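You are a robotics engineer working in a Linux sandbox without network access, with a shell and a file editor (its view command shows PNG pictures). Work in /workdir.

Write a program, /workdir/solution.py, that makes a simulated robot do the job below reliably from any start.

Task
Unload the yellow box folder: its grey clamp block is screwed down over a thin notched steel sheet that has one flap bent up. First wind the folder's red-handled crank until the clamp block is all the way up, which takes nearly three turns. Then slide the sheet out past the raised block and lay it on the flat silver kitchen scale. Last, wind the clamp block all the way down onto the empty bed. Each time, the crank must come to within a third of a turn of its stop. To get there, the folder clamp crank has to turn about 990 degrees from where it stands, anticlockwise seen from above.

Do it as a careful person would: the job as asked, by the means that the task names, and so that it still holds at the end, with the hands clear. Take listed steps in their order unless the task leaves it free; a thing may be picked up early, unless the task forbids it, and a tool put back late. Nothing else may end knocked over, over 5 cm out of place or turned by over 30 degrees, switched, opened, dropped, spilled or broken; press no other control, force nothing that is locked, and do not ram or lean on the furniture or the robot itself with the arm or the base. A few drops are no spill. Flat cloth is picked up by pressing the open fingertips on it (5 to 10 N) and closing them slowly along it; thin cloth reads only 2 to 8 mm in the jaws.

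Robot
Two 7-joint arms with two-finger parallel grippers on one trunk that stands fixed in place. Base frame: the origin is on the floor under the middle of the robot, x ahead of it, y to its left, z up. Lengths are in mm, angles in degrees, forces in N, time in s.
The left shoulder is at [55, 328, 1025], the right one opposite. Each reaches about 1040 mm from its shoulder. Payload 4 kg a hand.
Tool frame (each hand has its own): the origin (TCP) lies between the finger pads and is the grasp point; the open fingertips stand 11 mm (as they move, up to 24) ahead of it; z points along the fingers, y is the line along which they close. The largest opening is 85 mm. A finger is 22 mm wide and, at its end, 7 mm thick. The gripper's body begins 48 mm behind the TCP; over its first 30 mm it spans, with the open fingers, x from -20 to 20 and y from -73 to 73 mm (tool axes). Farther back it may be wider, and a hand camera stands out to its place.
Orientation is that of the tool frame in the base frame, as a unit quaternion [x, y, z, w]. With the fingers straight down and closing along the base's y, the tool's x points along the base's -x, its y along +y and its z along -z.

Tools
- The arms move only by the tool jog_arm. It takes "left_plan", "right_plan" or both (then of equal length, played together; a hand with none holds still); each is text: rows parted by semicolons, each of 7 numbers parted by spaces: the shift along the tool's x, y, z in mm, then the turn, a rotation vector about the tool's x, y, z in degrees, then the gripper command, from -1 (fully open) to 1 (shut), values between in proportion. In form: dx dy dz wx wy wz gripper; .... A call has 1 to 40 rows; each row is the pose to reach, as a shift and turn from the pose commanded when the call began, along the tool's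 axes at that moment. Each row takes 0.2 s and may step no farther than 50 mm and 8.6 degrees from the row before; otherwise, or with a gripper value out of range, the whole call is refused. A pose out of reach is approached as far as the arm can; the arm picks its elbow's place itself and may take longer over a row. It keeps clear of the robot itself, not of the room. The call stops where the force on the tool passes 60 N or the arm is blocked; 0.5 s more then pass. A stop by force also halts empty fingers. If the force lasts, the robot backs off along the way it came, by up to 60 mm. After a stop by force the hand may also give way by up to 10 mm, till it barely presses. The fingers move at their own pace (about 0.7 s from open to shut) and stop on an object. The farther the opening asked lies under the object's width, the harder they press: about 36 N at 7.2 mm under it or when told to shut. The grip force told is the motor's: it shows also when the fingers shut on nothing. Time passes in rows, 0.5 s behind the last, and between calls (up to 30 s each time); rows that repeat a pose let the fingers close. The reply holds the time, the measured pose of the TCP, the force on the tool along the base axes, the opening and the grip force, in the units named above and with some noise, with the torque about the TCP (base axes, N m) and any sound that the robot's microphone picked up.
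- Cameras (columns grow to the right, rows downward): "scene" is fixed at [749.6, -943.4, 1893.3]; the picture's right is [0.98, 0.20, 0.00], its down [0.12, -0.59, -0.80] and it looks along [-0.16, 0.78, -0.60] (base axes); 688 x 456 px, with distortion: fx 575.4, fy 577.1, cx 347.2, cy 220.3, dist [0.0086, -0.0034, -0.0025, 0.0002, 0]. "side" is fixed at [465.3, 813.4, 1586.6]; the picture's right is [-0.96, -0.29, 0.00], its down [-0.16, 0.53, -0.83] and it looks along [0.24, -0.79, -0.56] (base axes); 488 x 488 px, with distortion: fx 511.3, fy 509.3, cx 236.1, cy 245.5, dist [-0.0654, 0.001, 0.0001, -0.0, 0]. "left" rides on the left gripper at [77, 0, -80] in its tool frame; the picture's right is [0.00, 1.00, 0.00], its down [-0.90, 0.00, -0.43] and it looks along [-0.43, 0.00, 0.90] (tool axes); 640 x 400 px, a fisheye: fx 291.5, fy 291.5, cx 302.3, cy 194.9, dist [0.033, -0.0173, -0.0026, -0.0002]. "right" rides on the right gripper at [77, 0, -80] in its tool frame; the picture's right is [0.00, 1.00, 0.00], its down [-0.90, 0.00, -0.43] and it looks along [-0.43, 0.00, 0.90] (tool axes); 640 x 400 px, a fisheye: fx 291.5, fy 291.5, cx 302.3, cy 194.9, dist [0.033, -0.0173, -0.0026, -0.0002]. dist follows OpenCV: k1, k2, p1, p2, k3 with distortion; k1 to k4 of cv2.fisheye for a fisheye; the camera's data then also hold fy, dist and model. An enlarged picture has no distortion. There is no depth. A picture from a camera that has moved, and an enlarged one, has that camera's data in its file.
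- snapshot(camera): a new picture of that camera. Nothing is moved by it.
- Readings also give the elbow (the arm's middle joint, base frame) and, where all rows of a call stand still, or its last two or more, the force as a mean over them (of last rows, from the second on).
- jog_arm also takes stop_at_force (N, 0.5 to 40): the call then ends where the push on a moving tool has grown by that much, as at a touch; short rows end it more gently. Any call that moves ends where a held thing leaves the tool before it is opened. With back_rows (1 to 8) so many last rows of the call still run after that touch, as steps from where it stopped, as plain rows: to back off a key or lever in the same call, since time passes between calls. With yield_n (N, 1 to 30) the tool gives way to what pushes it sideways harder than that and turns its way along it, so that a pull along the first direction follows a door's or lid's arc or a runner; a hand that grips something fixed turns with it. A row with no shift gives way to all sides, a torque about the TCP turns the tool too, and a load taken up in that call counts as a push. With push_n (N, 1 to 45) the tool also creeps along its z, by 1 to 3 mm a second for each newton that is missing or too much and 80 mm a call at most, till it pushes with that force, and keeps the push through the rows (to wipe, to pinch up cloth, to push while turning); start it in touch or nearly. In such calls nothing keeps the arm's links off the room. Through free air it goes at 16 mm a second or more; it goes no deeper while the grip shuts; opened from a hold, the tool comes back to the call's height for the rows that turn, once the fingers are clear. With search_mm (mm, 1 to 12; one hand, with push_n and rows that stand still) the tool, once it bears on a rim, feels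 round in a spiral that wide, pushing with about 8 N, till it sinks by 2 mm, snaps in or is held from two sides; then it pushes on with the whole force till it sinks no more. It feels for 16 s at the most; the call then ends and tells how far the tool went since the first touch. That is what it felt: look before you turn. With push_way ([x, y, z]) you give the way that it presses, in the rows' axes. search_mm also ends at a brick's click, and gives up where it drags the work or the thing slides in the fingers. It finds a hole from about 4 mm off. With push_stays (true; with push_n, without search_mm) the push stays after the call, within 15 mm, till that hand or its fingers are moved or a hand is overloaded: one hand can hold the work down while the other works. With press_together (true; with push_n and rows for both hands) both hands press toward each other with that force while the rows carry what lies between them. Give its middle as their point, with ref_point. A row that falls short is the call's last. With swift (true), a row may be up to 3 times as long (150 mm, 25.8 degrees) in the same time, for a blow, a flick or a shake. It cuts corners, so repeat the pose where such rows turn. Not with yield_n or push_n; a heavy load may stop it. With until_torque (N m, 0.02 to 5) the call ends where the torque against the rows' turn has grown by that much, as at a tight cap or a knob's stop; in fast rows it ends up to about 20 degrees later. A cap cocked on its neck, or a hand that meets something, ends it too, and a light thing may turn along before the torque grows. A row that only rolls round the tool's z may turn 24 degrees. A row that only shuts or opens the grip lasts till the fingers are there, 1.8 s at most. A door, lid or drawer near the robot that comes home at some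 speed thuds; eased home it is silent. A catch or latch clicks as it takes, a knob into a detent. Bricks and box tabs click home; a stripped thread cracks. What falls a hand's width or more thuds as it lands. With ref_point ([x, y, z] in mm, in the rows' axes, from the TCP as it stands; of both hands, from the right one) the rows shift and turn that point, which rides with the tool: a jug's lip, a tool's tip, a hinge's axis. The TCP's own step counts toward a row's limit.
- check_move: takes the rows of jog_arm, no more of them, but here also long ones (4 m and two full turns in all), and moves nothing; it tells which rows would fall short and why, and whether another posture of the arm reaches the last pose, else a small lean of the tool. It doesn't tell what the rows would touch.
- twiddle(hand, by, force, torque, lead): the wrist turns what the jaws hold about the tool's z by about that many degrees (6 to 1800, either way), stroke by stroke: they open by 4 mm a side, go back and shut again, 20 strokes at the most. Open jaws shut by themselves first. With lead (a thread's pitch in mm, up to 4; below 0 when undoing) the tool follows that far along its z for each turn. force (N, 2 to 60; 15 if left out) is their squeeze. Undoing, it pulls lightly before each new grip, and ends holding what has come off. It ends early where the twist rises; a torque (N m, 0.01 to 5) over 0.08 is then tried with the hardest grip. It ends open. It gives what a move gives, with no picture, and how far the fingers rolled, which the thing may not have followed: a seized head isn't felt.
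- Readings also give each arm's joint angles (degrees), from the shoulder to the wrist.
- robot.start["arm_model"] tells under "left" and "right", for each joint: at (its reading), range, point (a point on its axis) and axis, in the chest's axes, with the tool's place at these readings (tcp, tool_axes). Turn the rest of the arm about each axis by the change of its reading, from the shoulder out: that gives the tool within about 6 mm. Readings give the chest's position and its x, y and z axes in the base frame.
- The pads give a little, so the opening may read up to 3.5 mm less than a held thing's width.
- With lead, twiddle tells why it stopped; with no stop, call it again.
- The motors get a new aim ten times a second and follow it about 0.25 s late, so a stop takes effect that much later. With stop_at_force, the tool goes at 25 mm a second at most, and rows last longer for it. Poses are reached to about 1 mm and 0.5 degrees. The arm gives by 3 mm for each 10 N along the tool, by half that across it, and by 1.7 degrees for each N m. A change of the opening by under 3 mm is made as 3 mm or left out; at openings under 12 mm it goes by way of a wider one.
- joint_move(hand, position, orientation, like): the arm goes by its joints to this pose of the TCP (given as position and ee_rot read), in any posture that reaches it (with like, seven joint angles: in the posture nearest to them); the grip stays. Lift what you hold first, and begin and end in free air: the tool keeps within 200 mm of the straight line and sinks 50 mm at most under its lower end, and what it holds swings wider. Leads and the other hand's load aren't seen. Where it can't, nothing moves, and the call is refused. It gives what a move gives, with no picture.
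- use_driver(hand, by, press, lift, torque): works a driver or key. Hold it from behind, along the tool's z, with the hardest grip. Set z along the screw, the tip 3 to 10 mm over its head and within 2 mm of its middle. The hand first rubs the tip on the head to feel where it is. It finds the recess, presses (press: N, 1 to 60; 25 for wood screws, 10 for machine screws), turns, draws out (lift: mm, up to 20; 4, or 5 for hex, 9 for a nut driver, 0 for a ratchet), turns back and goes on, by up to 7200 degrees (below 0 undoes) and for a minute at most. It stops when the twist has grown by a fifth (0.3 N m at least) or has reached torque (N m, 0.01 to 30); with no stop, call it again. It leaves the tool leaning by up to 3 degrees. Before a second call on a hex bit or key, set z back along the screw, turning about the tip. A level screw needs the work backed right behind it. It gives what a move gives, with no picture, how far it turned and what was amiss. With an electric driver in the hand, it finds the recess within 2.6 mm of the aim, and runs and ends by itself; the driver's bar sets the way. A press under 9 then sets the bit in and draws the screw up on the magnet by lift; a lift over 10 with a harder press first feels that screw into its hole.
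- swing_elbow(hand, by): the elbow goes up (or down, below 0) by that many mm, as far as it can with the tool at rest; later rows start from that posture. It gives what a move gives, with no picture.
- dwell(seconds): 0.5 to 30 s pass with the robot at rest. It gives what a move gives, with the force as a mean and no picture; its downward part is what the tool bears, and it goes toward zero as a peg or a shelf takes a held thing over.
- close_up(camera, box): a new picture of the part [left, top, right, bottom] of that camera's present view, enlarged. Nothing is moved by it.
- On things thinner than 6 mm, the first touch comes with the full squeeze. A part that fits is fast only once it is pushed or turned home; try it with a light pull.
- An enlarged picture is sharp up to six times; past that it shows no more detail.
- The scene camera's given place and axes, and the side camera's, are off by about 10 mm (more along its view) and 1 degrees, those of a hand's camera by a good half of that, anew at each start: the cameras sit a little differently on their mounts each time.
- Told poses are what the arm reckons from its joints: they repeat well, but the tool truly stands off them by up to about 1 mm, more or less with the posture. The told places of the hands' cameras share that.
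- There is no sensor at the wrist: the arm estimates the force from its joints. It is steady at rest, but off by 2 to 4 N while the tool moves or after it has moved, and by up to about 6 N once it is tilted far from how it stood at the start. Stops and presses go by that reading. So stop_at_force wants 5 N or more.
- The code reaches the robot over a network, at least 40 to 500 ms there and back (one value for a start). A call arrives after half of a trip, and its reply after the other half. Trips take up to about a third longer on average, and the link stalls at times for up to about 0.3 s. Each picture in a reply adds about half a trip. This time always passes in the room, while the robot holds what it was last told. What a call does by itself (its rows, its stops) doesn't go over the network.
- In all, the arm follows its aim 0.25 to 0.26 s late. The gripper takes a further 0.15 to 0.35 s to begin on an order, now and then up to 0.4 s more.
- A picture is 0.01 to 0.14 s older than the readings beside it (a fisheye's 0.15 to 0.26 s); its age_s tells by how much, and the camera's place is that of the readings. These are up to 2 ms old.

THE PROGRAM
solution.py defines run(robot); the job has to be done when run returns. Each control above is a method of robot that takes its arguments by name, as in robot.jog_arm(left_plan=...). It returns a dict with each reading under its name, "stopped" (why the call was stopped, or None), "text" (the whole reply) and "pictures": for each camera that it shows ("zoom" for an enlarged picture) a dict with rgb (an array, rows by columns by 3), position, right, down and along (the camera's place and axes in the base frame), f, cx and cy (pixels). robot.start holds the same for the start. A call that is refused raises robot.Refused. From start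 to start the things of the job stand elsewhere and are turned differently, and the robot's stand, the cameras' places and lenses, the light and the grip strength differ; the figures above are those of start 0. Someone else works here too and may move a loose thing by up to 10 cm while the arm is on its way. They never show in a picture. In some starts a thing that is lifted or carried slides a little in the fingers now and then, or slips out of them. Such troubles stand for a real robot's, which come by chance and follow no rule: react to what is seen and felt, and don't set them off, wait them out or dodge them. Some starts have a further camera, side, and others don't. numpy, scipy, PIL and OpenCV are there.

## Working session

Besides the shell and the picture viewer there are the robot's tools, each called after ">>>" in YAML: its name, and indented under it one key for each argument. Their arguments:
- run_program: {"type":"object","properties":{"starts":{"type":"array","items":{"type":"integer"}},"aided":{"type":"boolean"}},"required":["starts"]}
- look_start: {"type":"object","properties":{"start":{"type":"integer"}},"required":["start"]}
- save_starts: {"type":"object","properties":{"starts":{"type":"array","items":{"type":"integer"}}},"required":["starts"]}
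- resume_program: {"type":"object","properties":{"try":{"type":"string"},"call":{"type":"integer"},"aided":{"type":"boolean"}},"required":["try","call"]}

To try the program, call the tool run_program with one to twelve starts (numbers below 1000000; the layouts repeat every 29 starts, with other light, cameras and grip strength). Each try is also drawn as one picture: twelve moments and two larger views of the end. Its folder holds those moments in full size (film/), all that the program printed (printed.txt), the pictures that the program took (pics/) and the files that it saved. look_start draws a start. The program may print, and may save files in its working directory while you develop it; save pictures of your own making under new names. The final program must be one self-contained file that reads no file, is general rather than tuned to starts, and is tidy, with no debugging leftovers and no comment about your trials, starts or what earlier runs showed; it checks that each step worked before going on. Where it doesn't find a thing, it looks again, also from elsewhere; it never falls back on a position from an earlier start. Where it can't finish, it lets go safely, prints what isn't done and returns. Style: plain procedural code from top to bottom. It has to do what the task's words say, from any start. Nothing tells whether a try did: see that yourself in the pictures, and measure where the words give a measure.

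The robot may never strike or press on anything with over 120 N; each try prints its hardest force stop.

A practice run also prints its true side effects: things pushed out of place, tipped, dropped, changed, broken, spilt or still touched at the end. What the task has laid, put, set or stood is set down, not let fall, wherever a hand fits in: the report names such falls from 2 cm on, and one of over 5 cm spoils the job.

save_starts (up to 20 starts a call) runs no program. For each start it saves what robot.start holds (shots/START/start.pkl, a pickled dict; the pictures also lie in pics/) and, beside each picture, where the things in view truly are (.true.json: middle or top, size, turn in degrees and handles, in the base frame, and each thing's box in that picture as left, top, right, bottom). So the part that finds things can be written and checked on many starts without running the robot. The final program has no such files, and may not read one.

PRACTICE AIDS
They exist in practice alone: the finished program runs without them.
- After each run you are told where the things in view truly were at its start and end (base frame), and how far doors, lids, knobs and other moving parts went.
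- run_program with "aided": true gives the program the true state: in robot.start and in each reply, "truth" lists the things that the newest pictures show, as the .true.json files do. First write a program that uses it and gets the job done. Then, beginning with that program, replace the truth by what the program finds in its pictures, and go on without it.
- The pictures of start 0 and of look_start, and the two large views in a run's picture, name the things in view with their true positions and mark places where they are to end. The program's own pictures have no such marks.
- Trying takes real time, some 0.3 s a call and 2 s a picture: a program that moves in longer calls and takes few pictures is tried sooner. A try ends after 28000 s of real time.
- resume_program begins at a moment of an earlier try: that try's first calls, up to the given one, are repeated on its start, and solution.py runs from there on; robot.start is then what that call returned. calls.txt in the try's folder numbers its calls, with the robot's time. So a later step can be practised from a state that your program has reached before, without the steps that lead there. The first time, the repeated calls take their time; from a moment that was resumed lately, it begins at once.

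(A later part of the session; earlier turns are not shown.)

>>> run_program:
  starts: [8,2,1,11,7,20,16,19]
  aided: true

```text
start 8: the program ran to its end; ended at 112 s after 54 calls; force stops 0; side effects: blank end a is still touched; picture: runs/020_start8/film.png
truly, at the start (base frame, mm): folder clamp crank middle [719.0, 130.0, 1141.0], turned to 90.0 degrees (shut 0.0, open 1080.0); notched steel blank middle [630.0, 130.0, 961.0], turned 90.0 degrees; kitchen scale middle [660.0, -330.0, 869.0], turned 0.0 degrees; end flap middle [630.0, 220.0, 984.0], turned to 90.0 degrees (shut 0.0, open 90.0); long flap middle [552.0, 130.0, 961.0], turned to 0.0 degrees (shut 0.0, open 90.0); folder apron lever middle [540.0, 130.0, 942.0], turned to -0.0 degrees (shut 0.0, open 93.0); folder clamp finger middle [678.0, 130.0, 989.0], slid to 2.0 (shut 0.0, open 24.0); long flap middle [709.0, 130.0, 962.0], turned to 3.2 degrees (shut 0.0, open 90.0); kitchen scale tare button middle [715.0, -416.0, 879.0], slid to -0.0 (shut 0.0, open 2.0); end flap middle [630.0, 17.0, 961.0], turned to 1.0 degrees (shut 0.0, open 90.0)
truly, at the end (base frame, mm): folder clamp crank middle [682.0, 93.0, 1163.0], turned to 1080.0 degrees (shut 0.0, open 1080.0); notched steel blank middle [573.0, 129.0, 956.0], turned 89.0 degrees; kitchen scale middle [660.0, -330.0, 869.0], turned 0.0 degrees; end flap middle [568.0, 219.0, 979.0], turned to 90.0 degrees (shut 0.0, open 90.0); folder apron lever middle [540.0, 130.0, 942.0], turned to -0.0 degrees (shut 0.0, open 93.0); long flap middle [497.0, 130.0, 937.0], turned to -0.0 degrees (shut 0.0, open 90.0); long flap middle [649.0, 128.0, 976.0], turned to 1.0 degrees (shut 0.0, open 90.0); folder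 clamp finger middle [678.0, 130.0, 1011.0], slid to 24.0 (shut 0.0, open 24.0); end flap middle [572.0, 16.0, 956.0], turned to 1.0 degrees (shut 0.0, open 90.0); kitchen scale tare button middle [715.0, -416.0, 879.0], slid to -0.0 (shut 0.0, open 2.0)
truly, parts that move: folder clamp crank turns from 0 (shut) to 1080 (open) degrees: 90 at the start, 88.8 to 1080 on the way, 1080 at the end; end flap turns from 0 (shut) to 90 (open) degrees: 90 at the start, 90 to 90 on the way, 90 at the end; long flap turns from 0 (shut) to 90 (open) degrees: 0 at the start, 0 to 0 on the way, -0 at the end; folder apron lever turns from 0 (shut) to 93 (open) degrees: -0 at the start, -0 to -0 on the way, -0 at the end; folder clamp finger slides from 0 (shut) to 24 (open) mm: 2 at the start, 2 to 24 on the way, 24 at the end; long flap turns from 0 (shut) to 90 (open) degrees: 3.2 at the start, 3.2 to 3.2 on the way, 3.2 at the end; kitchen scale tare button slides from 0 (shut) to 2 (open) mm: -0 at the start, -0 to -0 on the way, -0 at the end; end flap turns from 0 (shut) to 90 (open) degrees: 1 at the start, 1 to 1 on the way, 1 at the end
artificial drop 2 0.5
Stopped, as the sheet did not get to [498. 131. 963.] (out of reach). Not done: lay the sheet on the scale, wind the clamp block down.
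Could not let go safely, as the sheet did not get to [629. 131. 963.] (stopped in row 4 (left hand): the force on the tool changed by as much as was asked; the commanded pose now lies on the row's line, as far along as the tool got).

start 2: the program ran to its end; ended at 147 s after 77 calls; force stops 0; side effects: none; picture: runs/020_start2/film.png
truly, at the start (base frame, mm): folder clamp crank middle [719.0, 180.0, 1141.0], turned to 90.0 degrees (shut 0.0, open 1080.0); notched steel blank middle [630.0, 180.0, 961.0], turned 90.0 degrees; kitchen scale middle [660.0, -280.0, 869.0], turned 0.0 degrees; long flap middle [552.0, 180.0, 961.0], turned to 0.0 degrees (shut 0.0, open 90.0); folder apron lever middle [540.0, 180.0, 942.0], turned to -0.0 degrees (shut 0.0, open 93.0); end flap middle [630.0, 270.0, 984.0], turned to 90.0 degrees (shut 0.0, open 90.0); folder clamp finger middle [678.0, 180.0, 989.0], slid to 2.0 (shut 0.0, open 24.0); long flap middle [709.0, 180.0, 962.0], turned to 3.2 degrees (shut 0.0, open 90.0); end flap middle [630.0, 67.0, 961.0], turned to 1.0 degrees (shut 0.0, open 90.0); kitchen scale tare button middle [715.0, -366.0, 879.0], slid to -0.0 (shut 0.0, open 2.0)
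truly, at the end (base frame, mm): folder clamp crank middle [682.0, 143.0, 1163.0], turned to 1080.0 degrees (shut 0.0, open 1080.0); notched steel blank middle [499.0, 180.0, 945.0], turned 90.0 degrees; kitchen scale middle [660.0, -280.0, 869.0], turned 0.0 degrees; end flap middle [499.0, 66.0, 946.0], turned to 1.0 degrees (shut 0.0, open 90.0); kitchen scale tare button middle [715.0, -366.0, 879.0], slid to -0.0 (shut 0.0, open 2.0)
truly, parts that move: folder clamp crank turns from 0 (shut) to 1080 (open) degrees: 90 at the start, 89.6 to 1080 on the way, 1080 at the end; long flap turns from 0 (shut) to 90 (open) degrees: 0 at the start, 0 to 0 on the way, -0 at the end; folder apron lever turns from 0 (shut) to 93 (open) degrees: -0 at the start, -0 to -0 on the way, -0 at the end; end flap turns from 0 (shut) to 90 (open) degrees: 90 at the start, 90 to 90 on the way, 90 at the end; folder clamp finger slides from 0 (shut) to 24 (open) mm: 2 at the start, 2 to 24 on the way, 24 at the end; long flap turns from 0 (shut) to 90 (open) degrees: 3.2 at the start, 3.2 to 3.2 on the way, 3.2 at the end; end flap turns from 0 (shut) to 90 (open) degrees: 1 at the start, 1 to 1 on the way, 1 at the end; kitchen scale tare button slides from 0 (shut) to 2 (open) mm: -0 at the start, -0 to -0 on the way, -0 at the end
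artificial drop 3 1.0
Stopped, as the sheet was not found. Not done: lay the sheet on the scale, wind the clamp block down.

start 1: the program ran to its end; ended at 231 s after 110 calls; force stops 0; side effects: none; picture: runs/020_start1/film.png
truly, at the start (base frame, mm): folder clamp crank middle [719.0, 230.0, 1141.0], turned to 90.0 degrees (shut 0.0, open 1080.0); notched steel blank middle [630.0, 230.0, 961.0], turned 90.0 degrees; kitchen scale middle [660.0, -230.0, 869.0], turned 0.0 degrees; long flap middle [552.0, 230.0, 961.0], turned to 0.0 degrees (shut 0.0, open 90.0); folder apron lever middle [540.0, 230.0, 942.0], turned to -0.0 degrees (shut 0.0, open 93.0); end flap middle [630.0, 320.0, 984.0], turned to 90.0 degrees (shut 0.0, open 90.0); folder clamp finger middle [678.0, 230.0, 989.0], slid to 2.0 (shut 0.0, open 24.0); end flap middle [630.0, 117.0, 961.0], turned to 1.0 degrees (shut 0.0, open 90.0); long flap middle [709.0, 230.0, 962.0], turned to 3.2 degrees (shut 0.0, open 90.0); kitchen scale tare button middle [715.0, -316.0, 879.0], slid to -0.0 (shut 0.0, open 2.0)
truly, at the end (base frame, mm): folder clamp crank middle [682.0, 193.0, 1139.0], turned to -0.0 degrees (shut 0.0, open 1080.0); notched steel blank middle [642.0, -216.0, 878.0], turned 55.0 degrees; kitchen scale middle [660.0, -230.0, 869.0], turned 0.0 degrees; end flap middle [578.0, -309.0, 879.0], turned to 1.0 degrees (shut 0.0, open 90.0); long flap middle [578.0, -171.0, 878.0], turned to -0.0 degrees (shut 0.0, open 90.0); folder apron lever middle [540.0, 230.0, 942.0], turned to -0.0 degrees (shut 0.0, open 93.0); folder clamp finger middle [678.0, 230.0, 987.0], slid to -0.0 (shut 0.0, open 24.0); long flap middle [707.0, -261.0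, 880.0], turned to 3.2 degrees (shut 0.0, open 90.0); kitchen scale tare button middle [715.0, -316.0, 879.0], slid to -0.0 (shut 0.0, open 2.0); end flap middle [694.0, -142.0, 902.0], turned to 89.7 degrees (shut 0.0, open 90.0)
truly, parts that move: folder clamp crank turns from 0 (shut) to 1080 (open) degrees: 90 at the start, -0 to 1080 on the way, -0 at the end; long flap turns from 0 (shut) to 90 (open) degrees: 0 at the start, 0 to 0 on the way, -0 at the end; folder apron lever turns from 0 (shut) to 93 (open) degrees: -0 at the start, -0 to -0 on the way, -0 at the end; end flap turns from 0 (shut) to 90 (open) degrees: 90 at the start, 90 to 90 on the way, 90 at the end; folder clamp finger slides from 0 (shut) to 24 (open) mm: 2 at the start, -0 to 24 on the way, -0 at the end; end flap turns from 0 (shut) to 90 (open) degrees: 1 at the start, 1 to 1 on the way, 1 at the end; long flap turns from 0 (shut) to 90 (open) degrees: 3.2 at the start, 3.2 to 3.2 on the way, 3.2 at the end; kitchen scale tare button slides from 0 (shut) to 2 (open) mm: -0 at the start, -0 to -0 on the way, -0 at the end
artificial drop 4 0.3
Done: the sheet lies on the scale and the clamp block is down on the empty bed.

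start 11: the program ran to its end; ended at 133 s after 63 calls; force stops 0; side effects: none; picture: runs/020_start11/film.png
truly, at the start (base frame, mm): folder clamp crank middle [719.0, 280.0, 1141.0], turned to 90.0 degrees (shut 0.0, open 1080.0); notched steel blank middle [630.0, 280.0, 961.0], turned 90.0 degrees; kitchen scale middle [660.0, -180.0, 869.0], turned 0.0 degrees; long flap middle [552.0, 280.0, 961.0], turned to 0.0 degrees (shut 0.0, open 90.0); folder apron lever middle [540.0, 280.0, 942.0], turned to -0.0 degrees (shut 0.0, open 93.0); end flap middle [630.0, 370.0, 984.0], turned to 90.0 degrees (shut 0.0, open 90.0); folder clamp finger middle [678.0, 280.0, 989.0], slid to 2.0 (shut 0.0, open 24.0); end flap middle [630.0, 167.0, 961.0], turned to 1.0 degrees (shut 0.0, open 90.0); long flap middle [709.0, 280.0, 962.0], turned to 3.2 degrees (shut 0.0, open 90.0); kitchen scale tare button middle [715.0, -266.0, 879.0], slid to -0.0 (shut 0.0, open 2.0)
truly, at the end (base frame, mm): folder clamp crank middle [682.0, 243.0, 1163.0], turned to 1080.0 degrees (shut 0.0, open 1080.0); notched steel blank middle [505.0, 76.0, 924.0], turned 92.0 degrees; kitchen scale middle [660.0, -180.0, 869.0], turned 0.0 degrees; end flap middle [500.0, 146.0, 985.0], turned to 89.9 degrees (shut 0.0, open 90.0); long flap middle [427.0, 77.0, 917.0], turned to -0.0 degrees (shut 0.0, open 90.0); end flap middle [508.0, -26.0, 874.0], turned to 1.0 degrees (shut 0.0, open 90.0); kitchen scale tare button middle [715.0, -266.0, 879.0], slid to -0.0 (shut 0.0, open 2.0); long flap middle [583.0, 74.0, 933.0], turned to 3.2 degrees (shut 0.0, open 90.0)
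truly, parts that move: folder clamp crank turns from 0 (shut) to 1080 (open) degrees: 90 at the start, 89.4 to 1080 on the way, 1080 at the end; long flap turns from 0 (shut) to 90 (open) degrees: 0 at the start, 0 to 0 on the way, -0 at the end; folder apron lever turns from 0 (shut) to 93 (open) degrees: -0 at the start, -0 to -0 on the way, -0 at the end; end flap turns from 0 (shut) to 90 (open) degrees: 90 at the start, 90 to 90 on the way, 90 at the end; folder clamp finger slides from 0 (shut) to 24 (open) mm: 2 at the start, 2 to 24 on the way, 24 at the end; end flap turns from 0 (shut) to 90 (open) degrees: 1 at the start, 1 to 1 on the way, 1 at the end; long flap turns from 0 (shut) to 90 (open) degrees: 3.2 at the start, 3.2 to 3.2 on the way, 3.2 at the end; kitchen scale tare button slides from 0 (shut) to 2 (open) mm: -0 at the start, -0 to -0 on the way, -0 at the end
artificial drop 4 0.65
Stopped, as the sheet was not found. Not done: lay the sheet on the scale, wind the clamp block down.

start 7: the program ran to its end; ended at 129 s after 63 calls; force stops 0; side effects: blank on the floor; blank long b is still touched; blank end a is still touched; blank was dropped, not set down; picture: runs/020_start7/film.png
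truly, at the start (base frame, mm): folder clamp crank middle [719.0, 330.0, 1141.0], turned to 90.0 degrees (shut 0.0, open 1080.0); notched steel blank middle [630.0, 330.0, 961.0], turned 90.0 degrees; kitchen scale middle [660.0, -130.0, 869.0], turned 0.0 degrees; long flap middle [552.0, 330.0, 961.0], turned to 0.0 degrees (shut 0.0, open 90.0); folder apron lever middle [540.0, 330.0, 942.0], turned to -0.0 degrees (shut 0.0, open 93.0); end flap middle [630.0, 420.0, 984.0], turned to 90.0 degrees (shut 0.0, open 90.0); end flap middle [630.0, 217.0, 961.0], turned to 1.0 degrees (shut 0.0, open 90.0); folder clamp finger middle [678.0, 330.0, 989.0], slid to 2.0 (shut 0.0, open 24.0); long flap middle [709.0, 330.0, 962.0], turned to 3.2 degrees (shut 0.0, open 90.0); batch card middle [610.0, -590.0, 860.0], turned -90.0 degrees; kitchen scale tare button middle [715.0, -216.0, 879.0], slid to -0.0 (shut 0.0, open 2.0)
truly, at the end (base frame, mm): folder clamp crank middle [682.0, 293.0, 1163.0], turned to 1080.0 degrees (shut 0.0, open 1080.0); notched steel blank middle [185.0, 74.0, 90.0], turned 118.0 degrees; kitchen scale middle [660.0, -130.0, 869.0], turned 0.0 degrees; batch card middle [610.0, -590.0, 860.0], turned -90.0 degrees; kitchen scale tare button middle [715.0, -216.0, 879.0], slid to -0.0 (shut 0.0, open 2.0)
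truly, parts that move: folder clamp crank turns from 0 (shut) to 1080 (open) degrees: 90 at the start, 90 to 1080 on the way, 1080 at the end; long flap turns from 0 (shut) to 90 (open) degrees: 0 at the start, 0 to 0 on the way, -0 at the end; folder apron lever turns from 0 (shut) to 93 (open) degrees: -0 at the start, -0 to -0 on the way, -0 at the end; end flap turns from 0 (shut) to 90 (open) degrees: 90 at the start, 90 to 90 on the way, 90 at the end; end flap turns from 0 (shut) to 90 (open) degrees: 1 at the start, 1 to 1 on the way, 1 at the end; folder clamp finger slides from 0 (shut) to 24 (open) mm: 2 at the start, 2 to 24 on the way, 24 at the end; long flap turns from 0 (shut) to 90 (open) degrees: 3.2 at the start, 3.2 to 3.2 on the way, 3.2 at the end; kitchen scale tare button slides from 0 (shut) to 2 (open) mm: -0 at the start, -0 to -0 on the way, -0 at the end
artificial drop 4 1.0
Stopped, as the sheet was not found. Not done: lay the sheet on the scale, wind the clamp block down.

start 20: the program ran to its end; ended at 223 s after 110 calls; force stops 0; side effects: none; picture: runs/020_start20/film.png
truly, at the start (base frame, mm): folder clamp crank middle [769.0, 130.0, 1141.0], turned to 90.0 degrees (shut 0.0, open 1080.0); notched steel blank middle [680.0, 130.0, 961.0], turned 90.0 degrees; kitchen scale middle [710.0, -330.0, 869.0], turned 0.0 degrees; long flap middle [602.0, 130.0, 961.0], turned to 0.0 degrees (shut 0.0, open 90.0); folder apron lever middle [590.0, 130.0, 942.0], turned to -0.0 degrees (shut 0.0, open 93.0); end flap middle [680.0, 220.0, 984.0], turned to 90.0 degrees (shut 0.0, open 90.0); folder clamp finger middle [728.0, 130.0, 989.0], slid to 2.0 (shut 0.0, open 24.0)
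truly, at the end (base frame, mm): folder clamp crank middle [732.0, 93.0, 1139.0], turned to 0.0 degrees (shut 0.0, open 1080.0); notched steel blank middle [688.0, -322.0, 879.0], turned 55.0 degrees; kitchen scale middle [710.0, -330.0, 869.0], turned 0.0 degrees; long flap middle [624.0, -278.0, 879.0], turned to -0.0 degrees (shut 0.0, open 90.0); end flap middle [624.0, -416.0, 879.0], turned to 1.0 degrees (shut 0.0, open 90.0); folder apron lever middle [590.0, 130.0, 942.0], turned to -0.0 degrees (shut 0.0, open 93.0); folder clamp finger middle [728.0, 130.0, 987.0], slid to -0.0 (shut 0.0, open 24.0); end flap middle [739.0, -248.0, 902.0], turned to 89.7 degrees (shut 0.0, open 90.0)
truly, parts that move: folder clamp crank turns from 0 (shut) to 1080 (open) degrees: 90 at the start, -0 to 1080 on the way, 0 at the end; long flap turns from 0 (shut) to 90 (open) degrees: 0 at the start, 0 to 0 on the way, -0 at the end; folder apron lever turns from 0 (shut) to 93 (open) degrees: -0 at the start, -0 to -0 on the way, -0 at the end; end flap turns from 0 (shut) to 90 (open) degrees: 90 at the start, 90 to 90 on the way, 90 at the end; folder clamp finger slides from 0 (shut) to 24 (open) mm: 2 at the start, -0 to 24 on the way, -0 at the end; end flap turns from 0 (shut) to 90 (open) degrees: 90 at the start, 90 to 90 on the way, 90 at the end; end flap turns from 0 (shut) to 90 (open) degrees: 1 at the start, 1 to 1 on the way, 1 at the end; long flap turns from 0 (shut) to 90 (open) degrees: 0 at the start, 0 to 0 on the way, -0 at the end
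artificial drop 5 1.0
Done: the sheet lies on the scale and the clamp block is down on the empty bed.

start 16: the program ran to its end; ended at 238 s after 109 calls; force stops 0; side effects: none; picture: runs/020_start16/film.png
truly, at the start (base frame, mm): folder clamp crank middle [769.0, 180.0, 1141.0], turned to 90.0 degrees (shut 0.0, open 1080.0); notched steel blank middle [680.0, 180.0, 961.0], turned 90.0 degrees; kitchen scale middle [710.0, -280.0, 869.0], turned 0.0 degrees; long flap middle [602.0, 180.0, 961.0], turned to 0.0 degrees (shut 0.0, open 90.0); folder apron lever middle [590.0, 180.0, 942.0], turned to -0.0 degrees (shut 0.0, open 93.0); end flap middle [680.0, 270.0, 984.0], turned to 90.0 degrees (shut 0.0, open 90.0); folder clamp finger middle [728.0, 180.0, 989.0], slid to 2.0 (shut 0.0, open 24.0); end flap middle [680.0, 67.0, 961.0], turned to 1.0 degrees (shut 0.0, open 90.0); long flap middle [759.0, 180.0, 962.0], turned to 3.2 degrees (shut 0.0, open 90.0)
truly, at the end (base frame, mm): folder clamp crank middle [732.0, 143.0, 1139.0], turned to 0.0 degrees (shut 0.0, open 1080.0); notched steel blank middle [690.0, -271.0, 879.0], turned 55.0 degrees; kitchen scale middle [710.0, -280.0, 869.0], turned 0.0 degrees; end flap middle [626.0, -365.0, 879.0], turned to 1.0 degrees (shut 0.0, open 90.0); long flap middle [626.0, -227.0, 878.0], turned to -0.0 degrees (shut 0.0, open 90.0); folder apron lever middle [590.0, 180.0, 942.0], turned to -0.0 degrees (shut 0.0, open 93.0); folder clamp finger middle [728.0, 180.0, 987.0], slid to -0.0 (shut 0.0, open 24.0)
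truly, parts that move: folder clamp crank turns from 0 (shut) to 1080 (open) degrees: 90 at the start, -0 to 1080 on the way, 0 at the end; long flap turns from 0 (shut) to 90 (open) degrees: 0 at the start, 0 to 0 on the way, -0 at the end; folder apron lever turns from 0 (shut) to 93 (open) degrees: -0 at the start, -0 to -0 on the way, -0 at the end; end flap turns from 0 (shut) to 90 (open) degrees: 90 at the start, 90 to 90 on the way, 90 at the end; folder clamp finger slides from 0 (shut) to 24 (open) mm: 2 at the start, -0 to 24 on the way, -0 at the end; end flap turns from 0 (shut) to 90 (open) degrees: 1 at the start, 1 to 1 on the way, 1 at the end; long flap turns from 0 (shut) to 90 (open) degrees: 3.2 at the start, 3.2 to 3.2 on the way, 3.2 at the end; end flap turns from 0 (shut) to 90 (open) degrees: 90 at the start, 1 to 90 on the way, 1 at the end
artificial drop 6 1.0
Done: the sheet lies on the scale and the clamp block is down on the empty bed.

start 19: the program ran to its end; ended at 203 s after 91 calls; force stops 0; side effects: none; picture: runs/020_start19/film.png
truly, at the start (base frame, mm): folder clamp crank middle [769.0, 230.0, 1141.0], turned to 90.0 degrees (shut 0.0, open 1080.0); notched steel blank middle [680.0, 230.0, 961.0], turned 90.0 degrees; kitchen scale middle [710.0, -230.0, 869.0], turned 0.0 degrees; long flap middle [602.0, 230.0, 961.0], turned to 0.0 degrees (shut 0.0, open 90.0); folder apron lever middle [590.0, 230.0, 942.0], turned to -0.0 degrees (shut 0.0, open 93.0); end flap middle [680.0, 320.0, 984.0], turned to 90.0 degrees (shut 0.0, open 90.0); folder clamp finger middle [728.0, 230.0, 989.0], slid to 2.0 (shut 0.0, open 24.0); end flap middle [680.0, 117.0, 961.0], turned to 1.0 degrees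 (shut 0.0, open 90.0); long flap middle [759.0, 230.0, 962.0], turned to 3.2 degrees (shut 0.0, open 90.0)
truly, at the end (base frame, mm): folder clamp crank middle [732.0, 193.0, 1139.0], turned to -0.0 degrees (shut 0.0, open 1080.0); notched steel blank middle [690.0, -218.0, 878.0], turned 55.0 degrees; kitchen scale middle [710.0, -230.0, 869.0], turned 0.0 degrees; end flap middle [625.0, -311.0, 879.0], turned to 0.3 degrees (shut 0.0, open 90.0); long flap middle [626.0, -173.0, 878.0], turned to -0.0 degrees (shut 0.0, open 90.0); folder apron lever middle [590.0, 230.0, 942.0], turned to -0.0 degrees (shut 0.0, open 93.0); folder clamp finger middle [728.0, 230.0, 987.0], slid to -0.0 (shut 0.0, open 24.0)
truly, parts that move: folder clamp crank turns from 0 (shut) to 1080 (open) degrees: 90 at the start, -0 to 1080 on the way, -0 at the end; long flap turns from 0 (shut) to 90 (open) degrees: 0 at the start, 0 to 0 on the way, -0 at the end; folder apron lever turns from 0 (shut) to 93 (open) degrees: -0 at the start, -0 to -0 on the way, -0 at the end; end flap turns from 0 (shut) to 90 (open) degrees: 90 at the start, 90 to 90 on the way, 90 at the end; folder clamp finger slides from 0 (shut) to 24 (open) mm: 2 at the start, -0 to 24 on the way, -0 at the end; end flap turns from 0 (shut) to 90 (open) degrees: 1 at the start, 1 to 1 on the way, 1 at the end; long flap turns from 0 (shut) to 90 (open) degrees: 3.2 at the start, 3.2 to 3.2 on the way, 3.2 at the end; end flap turns from 0 (shut) to 90 (open) degrees: 90 at the start, 0.3 to 90 on the way, 0.3 at the end
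artificial drop 7 1.0
Done: the sheet lies on the scale and the clamp block is down on the empty bed.
```

```bash
cd /workdir && for s in 8 2 11 7; do echo == $s; sed -n '/!!!!/,$p' runs/020_start$s/log.txt | grep -v "^## fit.*, 0\.[0-3]" | cut -c1-230 | head -40; done
```

```text
== 8
!!!! dropped in carry 2 at 0.50: None
51 jog_a t110 p[534.0, 220.9, 993.6] F[0.2, 1.2, -1.8] w0.7/23.1 q[-31, 59, -105, 128, 103, 91, -102] ey528 ez1244   now1080.0 sheet[560.0, 131.0, 951.0] y90.0 t18
52 snapshot now1080.0 sheet[560.0, 131.0, 951.0] y90.0 t18
-- view 9
53 jog_a t112 p[551.0, 219.3, 999.3] F[-1.2, 0.7, -1.8] w0.7/22.7 q[-32, 60, -104, 125, 104, 89, -98] ey531 ez1242 stopped in row 4 (left hand): the force on the tool changed by as much as was asked; the commanded pose now lies on
== 2
!!!! dropped in carry 3 at 1.00: None
50 jog_a t108 p[473.4, 268.1, 1040.6] F[0.3, -1.3, 2.6] w0.0/33.2 q[-44, 55, -123, 133, 90, 93, -98] ey580 ez1269   now1080.0 sheet[499.0, 180.0, 945.0] y90.0 t8
51 snapshot now1080.0 sheet[499.0, 180.0, 945.0] y90.0 t8
-- view 9
52 snapshot now1080.0 sheet[499.0, 180.0, 945.0] y90.0 t8
-- view 10
53 jog_a t113 p[476.7, -40.7, 1037.5] F[0.0, -0.6, 5.0] w0.0/32.9 q[18, 50, -83, 103, 98, 99, -117] ey240 ez1301   now1080.0 sheet[499.0, 180.0, 945.0] y90.0 t8
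54 snapshot now1080.0 sheet[499.0, 180.0, 945.0] y90.0 t8
-- view 11
55 jog_a t114 p[476.7, -40.5, 1037.6] F[1.3, -0.4, 4.9] w20.9/0.0 q[19, 50, -83, 103, 98, 99, -117] ey239 ez1301   now1080.0 sheet[499.0, 180.0, 945.0] y90.0 t8
56 jog_a t116 p[462.0, -40.6, 1095.4] F[-0.4, -2.0, 3.2] w20.9/0.1 q[18, 42, -84, 98, 91, 98, -111] ey253 ez1341   now1080.0 sheet[499.0, 180.0, 945.0] y90.0 t8
## find_seated_sheet -> None
57 jog_a t118 p[327.1, -100.7, 1080.2] F[0.8, -1.5, 3.8] w85.1/0.0 q[45, 37, -69, 94, 79, 101, -122] ey161 ez1362   now1080.0 sheet[499.0, 180.0, 945.0] y90.0 t8
58 snapshot now1080.0 sheet[499.0, 180.0, 945.0] y90.0 t8
-- view 12
59 jog_a t120 p[348.9, -2.0, 1140.1] F[-0.1, -3.4, 3.4] w85.1/0.0 q[-9, 24, -109, 113, 75, 79, -98] ey370 ez1410   now1080.0 sheet[499.0, 180.0, 945.0] y90.0 t8
60 snapshot now1080.0 sheet[499.0, 180.0, 945.0] y90.0 t8
-- view 13
61 jog_a t122 p[313.3, -97.9, 1157.1] F[0.2, 0.7, 3.8] w85.1/0.0 q[45, 30, -69, 86, 74, 102, -110] ey192 ez1392  ['left hand out of reach, approached as far as the arm can: row 4 (row 4: the arm would meet the other arm; short by 
62 snapshot now1080.0 sheet[499.0, 180.0, 945.0] y90.0 t8
-- view 14
## find_loose_sheet -> P([680.9, -265.0, 853.0] [-4.3, 8.4, -4.9])
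63 snapshot now1080.0 sheet[499.0, 180.0, 945.0] y90.0 t8
-- view 15
## spot_scale -> None
## follow_scale -> None
## lies_on -> False
## place_on -> P([635.9, -270.5, 878.2] [0.0, 0.0, -35.0])
## grasp_for -> P([-26.0, 90.0, 31.0] [165.1, 0.0, 71.8])
64 jog_a t126 p[623.7, -164.4, 1029.9] F[0.7, 0.0, 3.3] w29.7/0.0 q[27, 56, -65, 58, 86, 76, -80] ey180 ez1266   now1080.0 sheet[499.0, 180.0, 945.0] y90.0 t8
65 jog_a t130 p[623.8, -162.3, 934.5] F[-0.7, -0.6, 4.7] w29.7/0.0 q[26, 61, -61, 68, 91, 69, -90] ey180 ez1235   now1080.0 sheet[499.0, 180.0, 945.0] y90.0 t8
66 jog_a t134 p[655.3, -171.8, 901.4] F[1.2, -1.8, 4.2] w29.7/0.1 q[27, 65, -59, 63, 93, 66, -89] ey168 ez1206 stopped in row 7 (left hand): the force on the tool changed by as much as was asked; the commanded pose now lies on the
## pinch -> False
67 jog_a t135 p[655.4, -172.0, 902.2] F[-1.2, -1.1, 5.0] w22.0/0.2 q[27, 65, -59, 63, 93, 66, -89] ey168 ez1206   now1080.0 sheet[499.0, 180.0, 945.0] y90.0 t8
68 jog_a t137 p[642.8, -170.2, 961.0] F[-0.2, -0.6, 2.8] w21.6/0.0 q[27, 61, -62, 62, 90, 70, -85] ey174 ez1235   now1080.0 sheet[499.0, 180.0, 945.0] y90.0 t8
## find_seated_sheet -> None
69 jog_a t139 p[513.9, -219.7, 1078.9] F[0.9, 0.7, 2.4] w85.1/0.0 q[44, 50, -58, 63, 91, 85, -91] ey115 ez1298   now1080.0 sheet[499.0, 180.0, 945.0] y90.0 t8
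70 snapshot now1080.0 sheet[499.0, 180.0, 945.0] y90.0 t8
-- view 16
71 jog_a t141 p[542.9, -121.2, 1140.5] F[0.7, -3.3, 2.6] w85.1/0.1 q[11, 38, -76, 85, 85, 65, -74] ey293 ez1360   now1080.0 sheet[499.0, 180.0, 945.0] y90.0 t8
== 11
!!!! dropped in carry 4 at 0.65: None
51 jog_a t116 p[474.1, 163.1, 1041.8] F[1.3, 1.3, 0.3] w0.0/32.0 q[-23, 46, -108, 126, 90, 92, -110] ey459 ez1320   now1080.0 sheet[505.0, 76.0, 924.0] y92.0 t27
52 snapshot now1080.0 sheet[505.0, 76.0, 924.0] y92.0 t27
-- view 10
53 jog_a t118 p[474.1, 163.1, 1041.8] F[1.1, 1.2, 0.1] w20.7/0.0 q[-23, 46, -108, 126, 90, 92, -110] ey459 ez1320   now1080.0 sheet[505.0, 76.0, 924.0] y92.0 t27
54 jog_a t120 p[458.5, 162.8, 1099.8] F[-0.4, -0.3, 0.1] w20.7/0.1 q[-26, 42, -117, 120, 83, 95, -103] ey468 ez1340   now1080.0 sheet[505.0, 76.0, 924.0] y92.0 t27
## find_seated_sheet -> None
55 jog_a t122 p[329.4, 103.6, 1080.7] F[-0.5, 0.7, 0.2] w85.1/0.0 q[-5, 24, -108, 125, 69, 91, -126] ey357 ez1413   now1080.0 sheet[505.0, 76.0, 924.0] y92.0 t27
56 snapshot now1080.0 sheet[505.0, 76.0, 924.0] y92.0 t27
-- view 11
57 jog_a t124 p[349.4, 202.8, 1140.7] F[1.0, -0.5, 1.0] w85.1/0.0 q[-37, 50, -156, 130, 69, 106, -93] ey538 ez1294   now1080.0 sheet[505.0, 76.0, 924.0] y92.0 t27
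58 snapshot now1080.0 sheet[505.0, 76.0, 924.0] y92.0 t27
-- view 12
59 jog_a t126 p[307.1, 93.0, 1160.8] F[0.2, -0.4, 1.9] w85.1/0.1 q[-30, 14, -127, 113, 60, 89, -108] ey392 ez1434   now1080.0 sheet[505.0, 76.0, 924.0] y92.0 t27
60 snapshot now1080.0 sheet[505.0, 76.0, 924.0] y92.0 t27
-- view 13
61 jog_a t129 p[307.2, 93.3, 1160.6] F[0.2, -0.6, 1.8] w55.3/0.0 q[-30, 14, -128, 113, 60, 90, -108] ey392 ez1434   now1080.0 sheet[505.0, 76.0, 924.0] y92.0 t27
62 jog_a t133 p[238.7, 92.9, 1218.7] F[0.6, 0.6, 0.4] w55.3/0.0 q[-26, 12, -138, 103, 55, 104, -108] ey382 ez1437   now1080.0 sheet[505.0, 76.0, 924.0] y92.0 t27
== 7
!!!! dropped in carry 4 at 1.00: None
50 jog_a t111 p[474.2, 110.1, 1041.1] F[-0.3, -0.7, -0.4] w0.0/31.5 q[-14, 33, -90, 120, 86, 77, -112] ey394 ez1380   now1080.0 sheet[190.0, 75.0, 89.0] y120.0 t138
51 snapshot now1080.0 sheet[190.0, 75.0, 89.0] y120.0 t137
-- view 10
52 jog_a t113 p[474.2, 110.1, 1041.1] F[-0.2, -0.8, -0.4] w20.7/0.1 q[-14, 33, -90, 120, 86, 77, -112] ey394 ez1380   now1080.0 sheet[186.0, 77.0, 91.0] y120.0 t136
53 jog_a t115 p[459.6, 110.0, 1099.4] F[-1.1, -0.8, -0.4] w20.7/0.0 q[-20, 29, -100, 114, 78, 80, -103] ey411 ez1396   now1080.0 sheet[186.0, 75.0, 91.0] y119.0 t136
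54 swing t116 p[459.8, 109.6, 1099.2] F[-1.4, -0.7, 0.4] w20.7/0.0 q[-13, 42, -108, 114, 84, 97, -106] ey407 ez1343   now1080.0 sheet[186.0, 74.0, 91.0] y119.0 t136
## find_seated_sheet -> None
55 jog_a t118 p[329.2, 50.2, 1080.3] F[0.6, -0.8, 0.4] w85.1/0.0 q[14, 28, -93, 118, 72, 96, -128] ey295 ez1401   now1080.0 sheet[185.0, 74.0, 90.0] y118.0 t136
56 snapshot now1080.0 sheet[185.0, 74.0, 90.0] y118.0 t136
-- view 11
57 jog_a t120 p[349.3, 149.0, 1139.5] F[-0.4, -0.6, -0.6] w85.1/0.0 q[-31, 44, -145, 127, 73, 100, -97] ey494 ez1332   now1080.0 sheet[185.0, 74.0, 90.0] y118.0 t136
58 snapshot now1080.0 sheet[185.0, 74.0, 90.0] y118.0 t136
-- view 12
59 jog_a t122 p[308.8, 38.6, 1160.1] F[-0.5, -1.0, -0.6] w85.1/0.0 q[-19, 0, -103, 106, 52, 76, -99] ey340 ez1446   now1080.0 sheet[185.0, 74.0, 90.0] y118.0 t136
60 snapshot now1080.0 sheet[185.0, 74.0, 90.0] y118.0 t136
-- view 13
61 jog_a t125 p[309.1, 38.9, 1159.8] F[-0.6, -0.6, -0.6] w55.2/0.0 q[-19, 0, -103, 106, 52, 76, -99] ey340 ez1446   now1080.0 sheet[185.0, 74.0, 90.0] y118.0 t136
62 jog_a t129 p[244.7, 38.1, 1214.0] F[-0.4, 0.2, -0.2] w55.2/0.1 q[-12, 2, -111, 97, 51, 94, -101] ey346 ez1445  ["left hand out of reach, approached as far as the arm can: row 7 (row 7: the arm would meet the robot's body; short
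```

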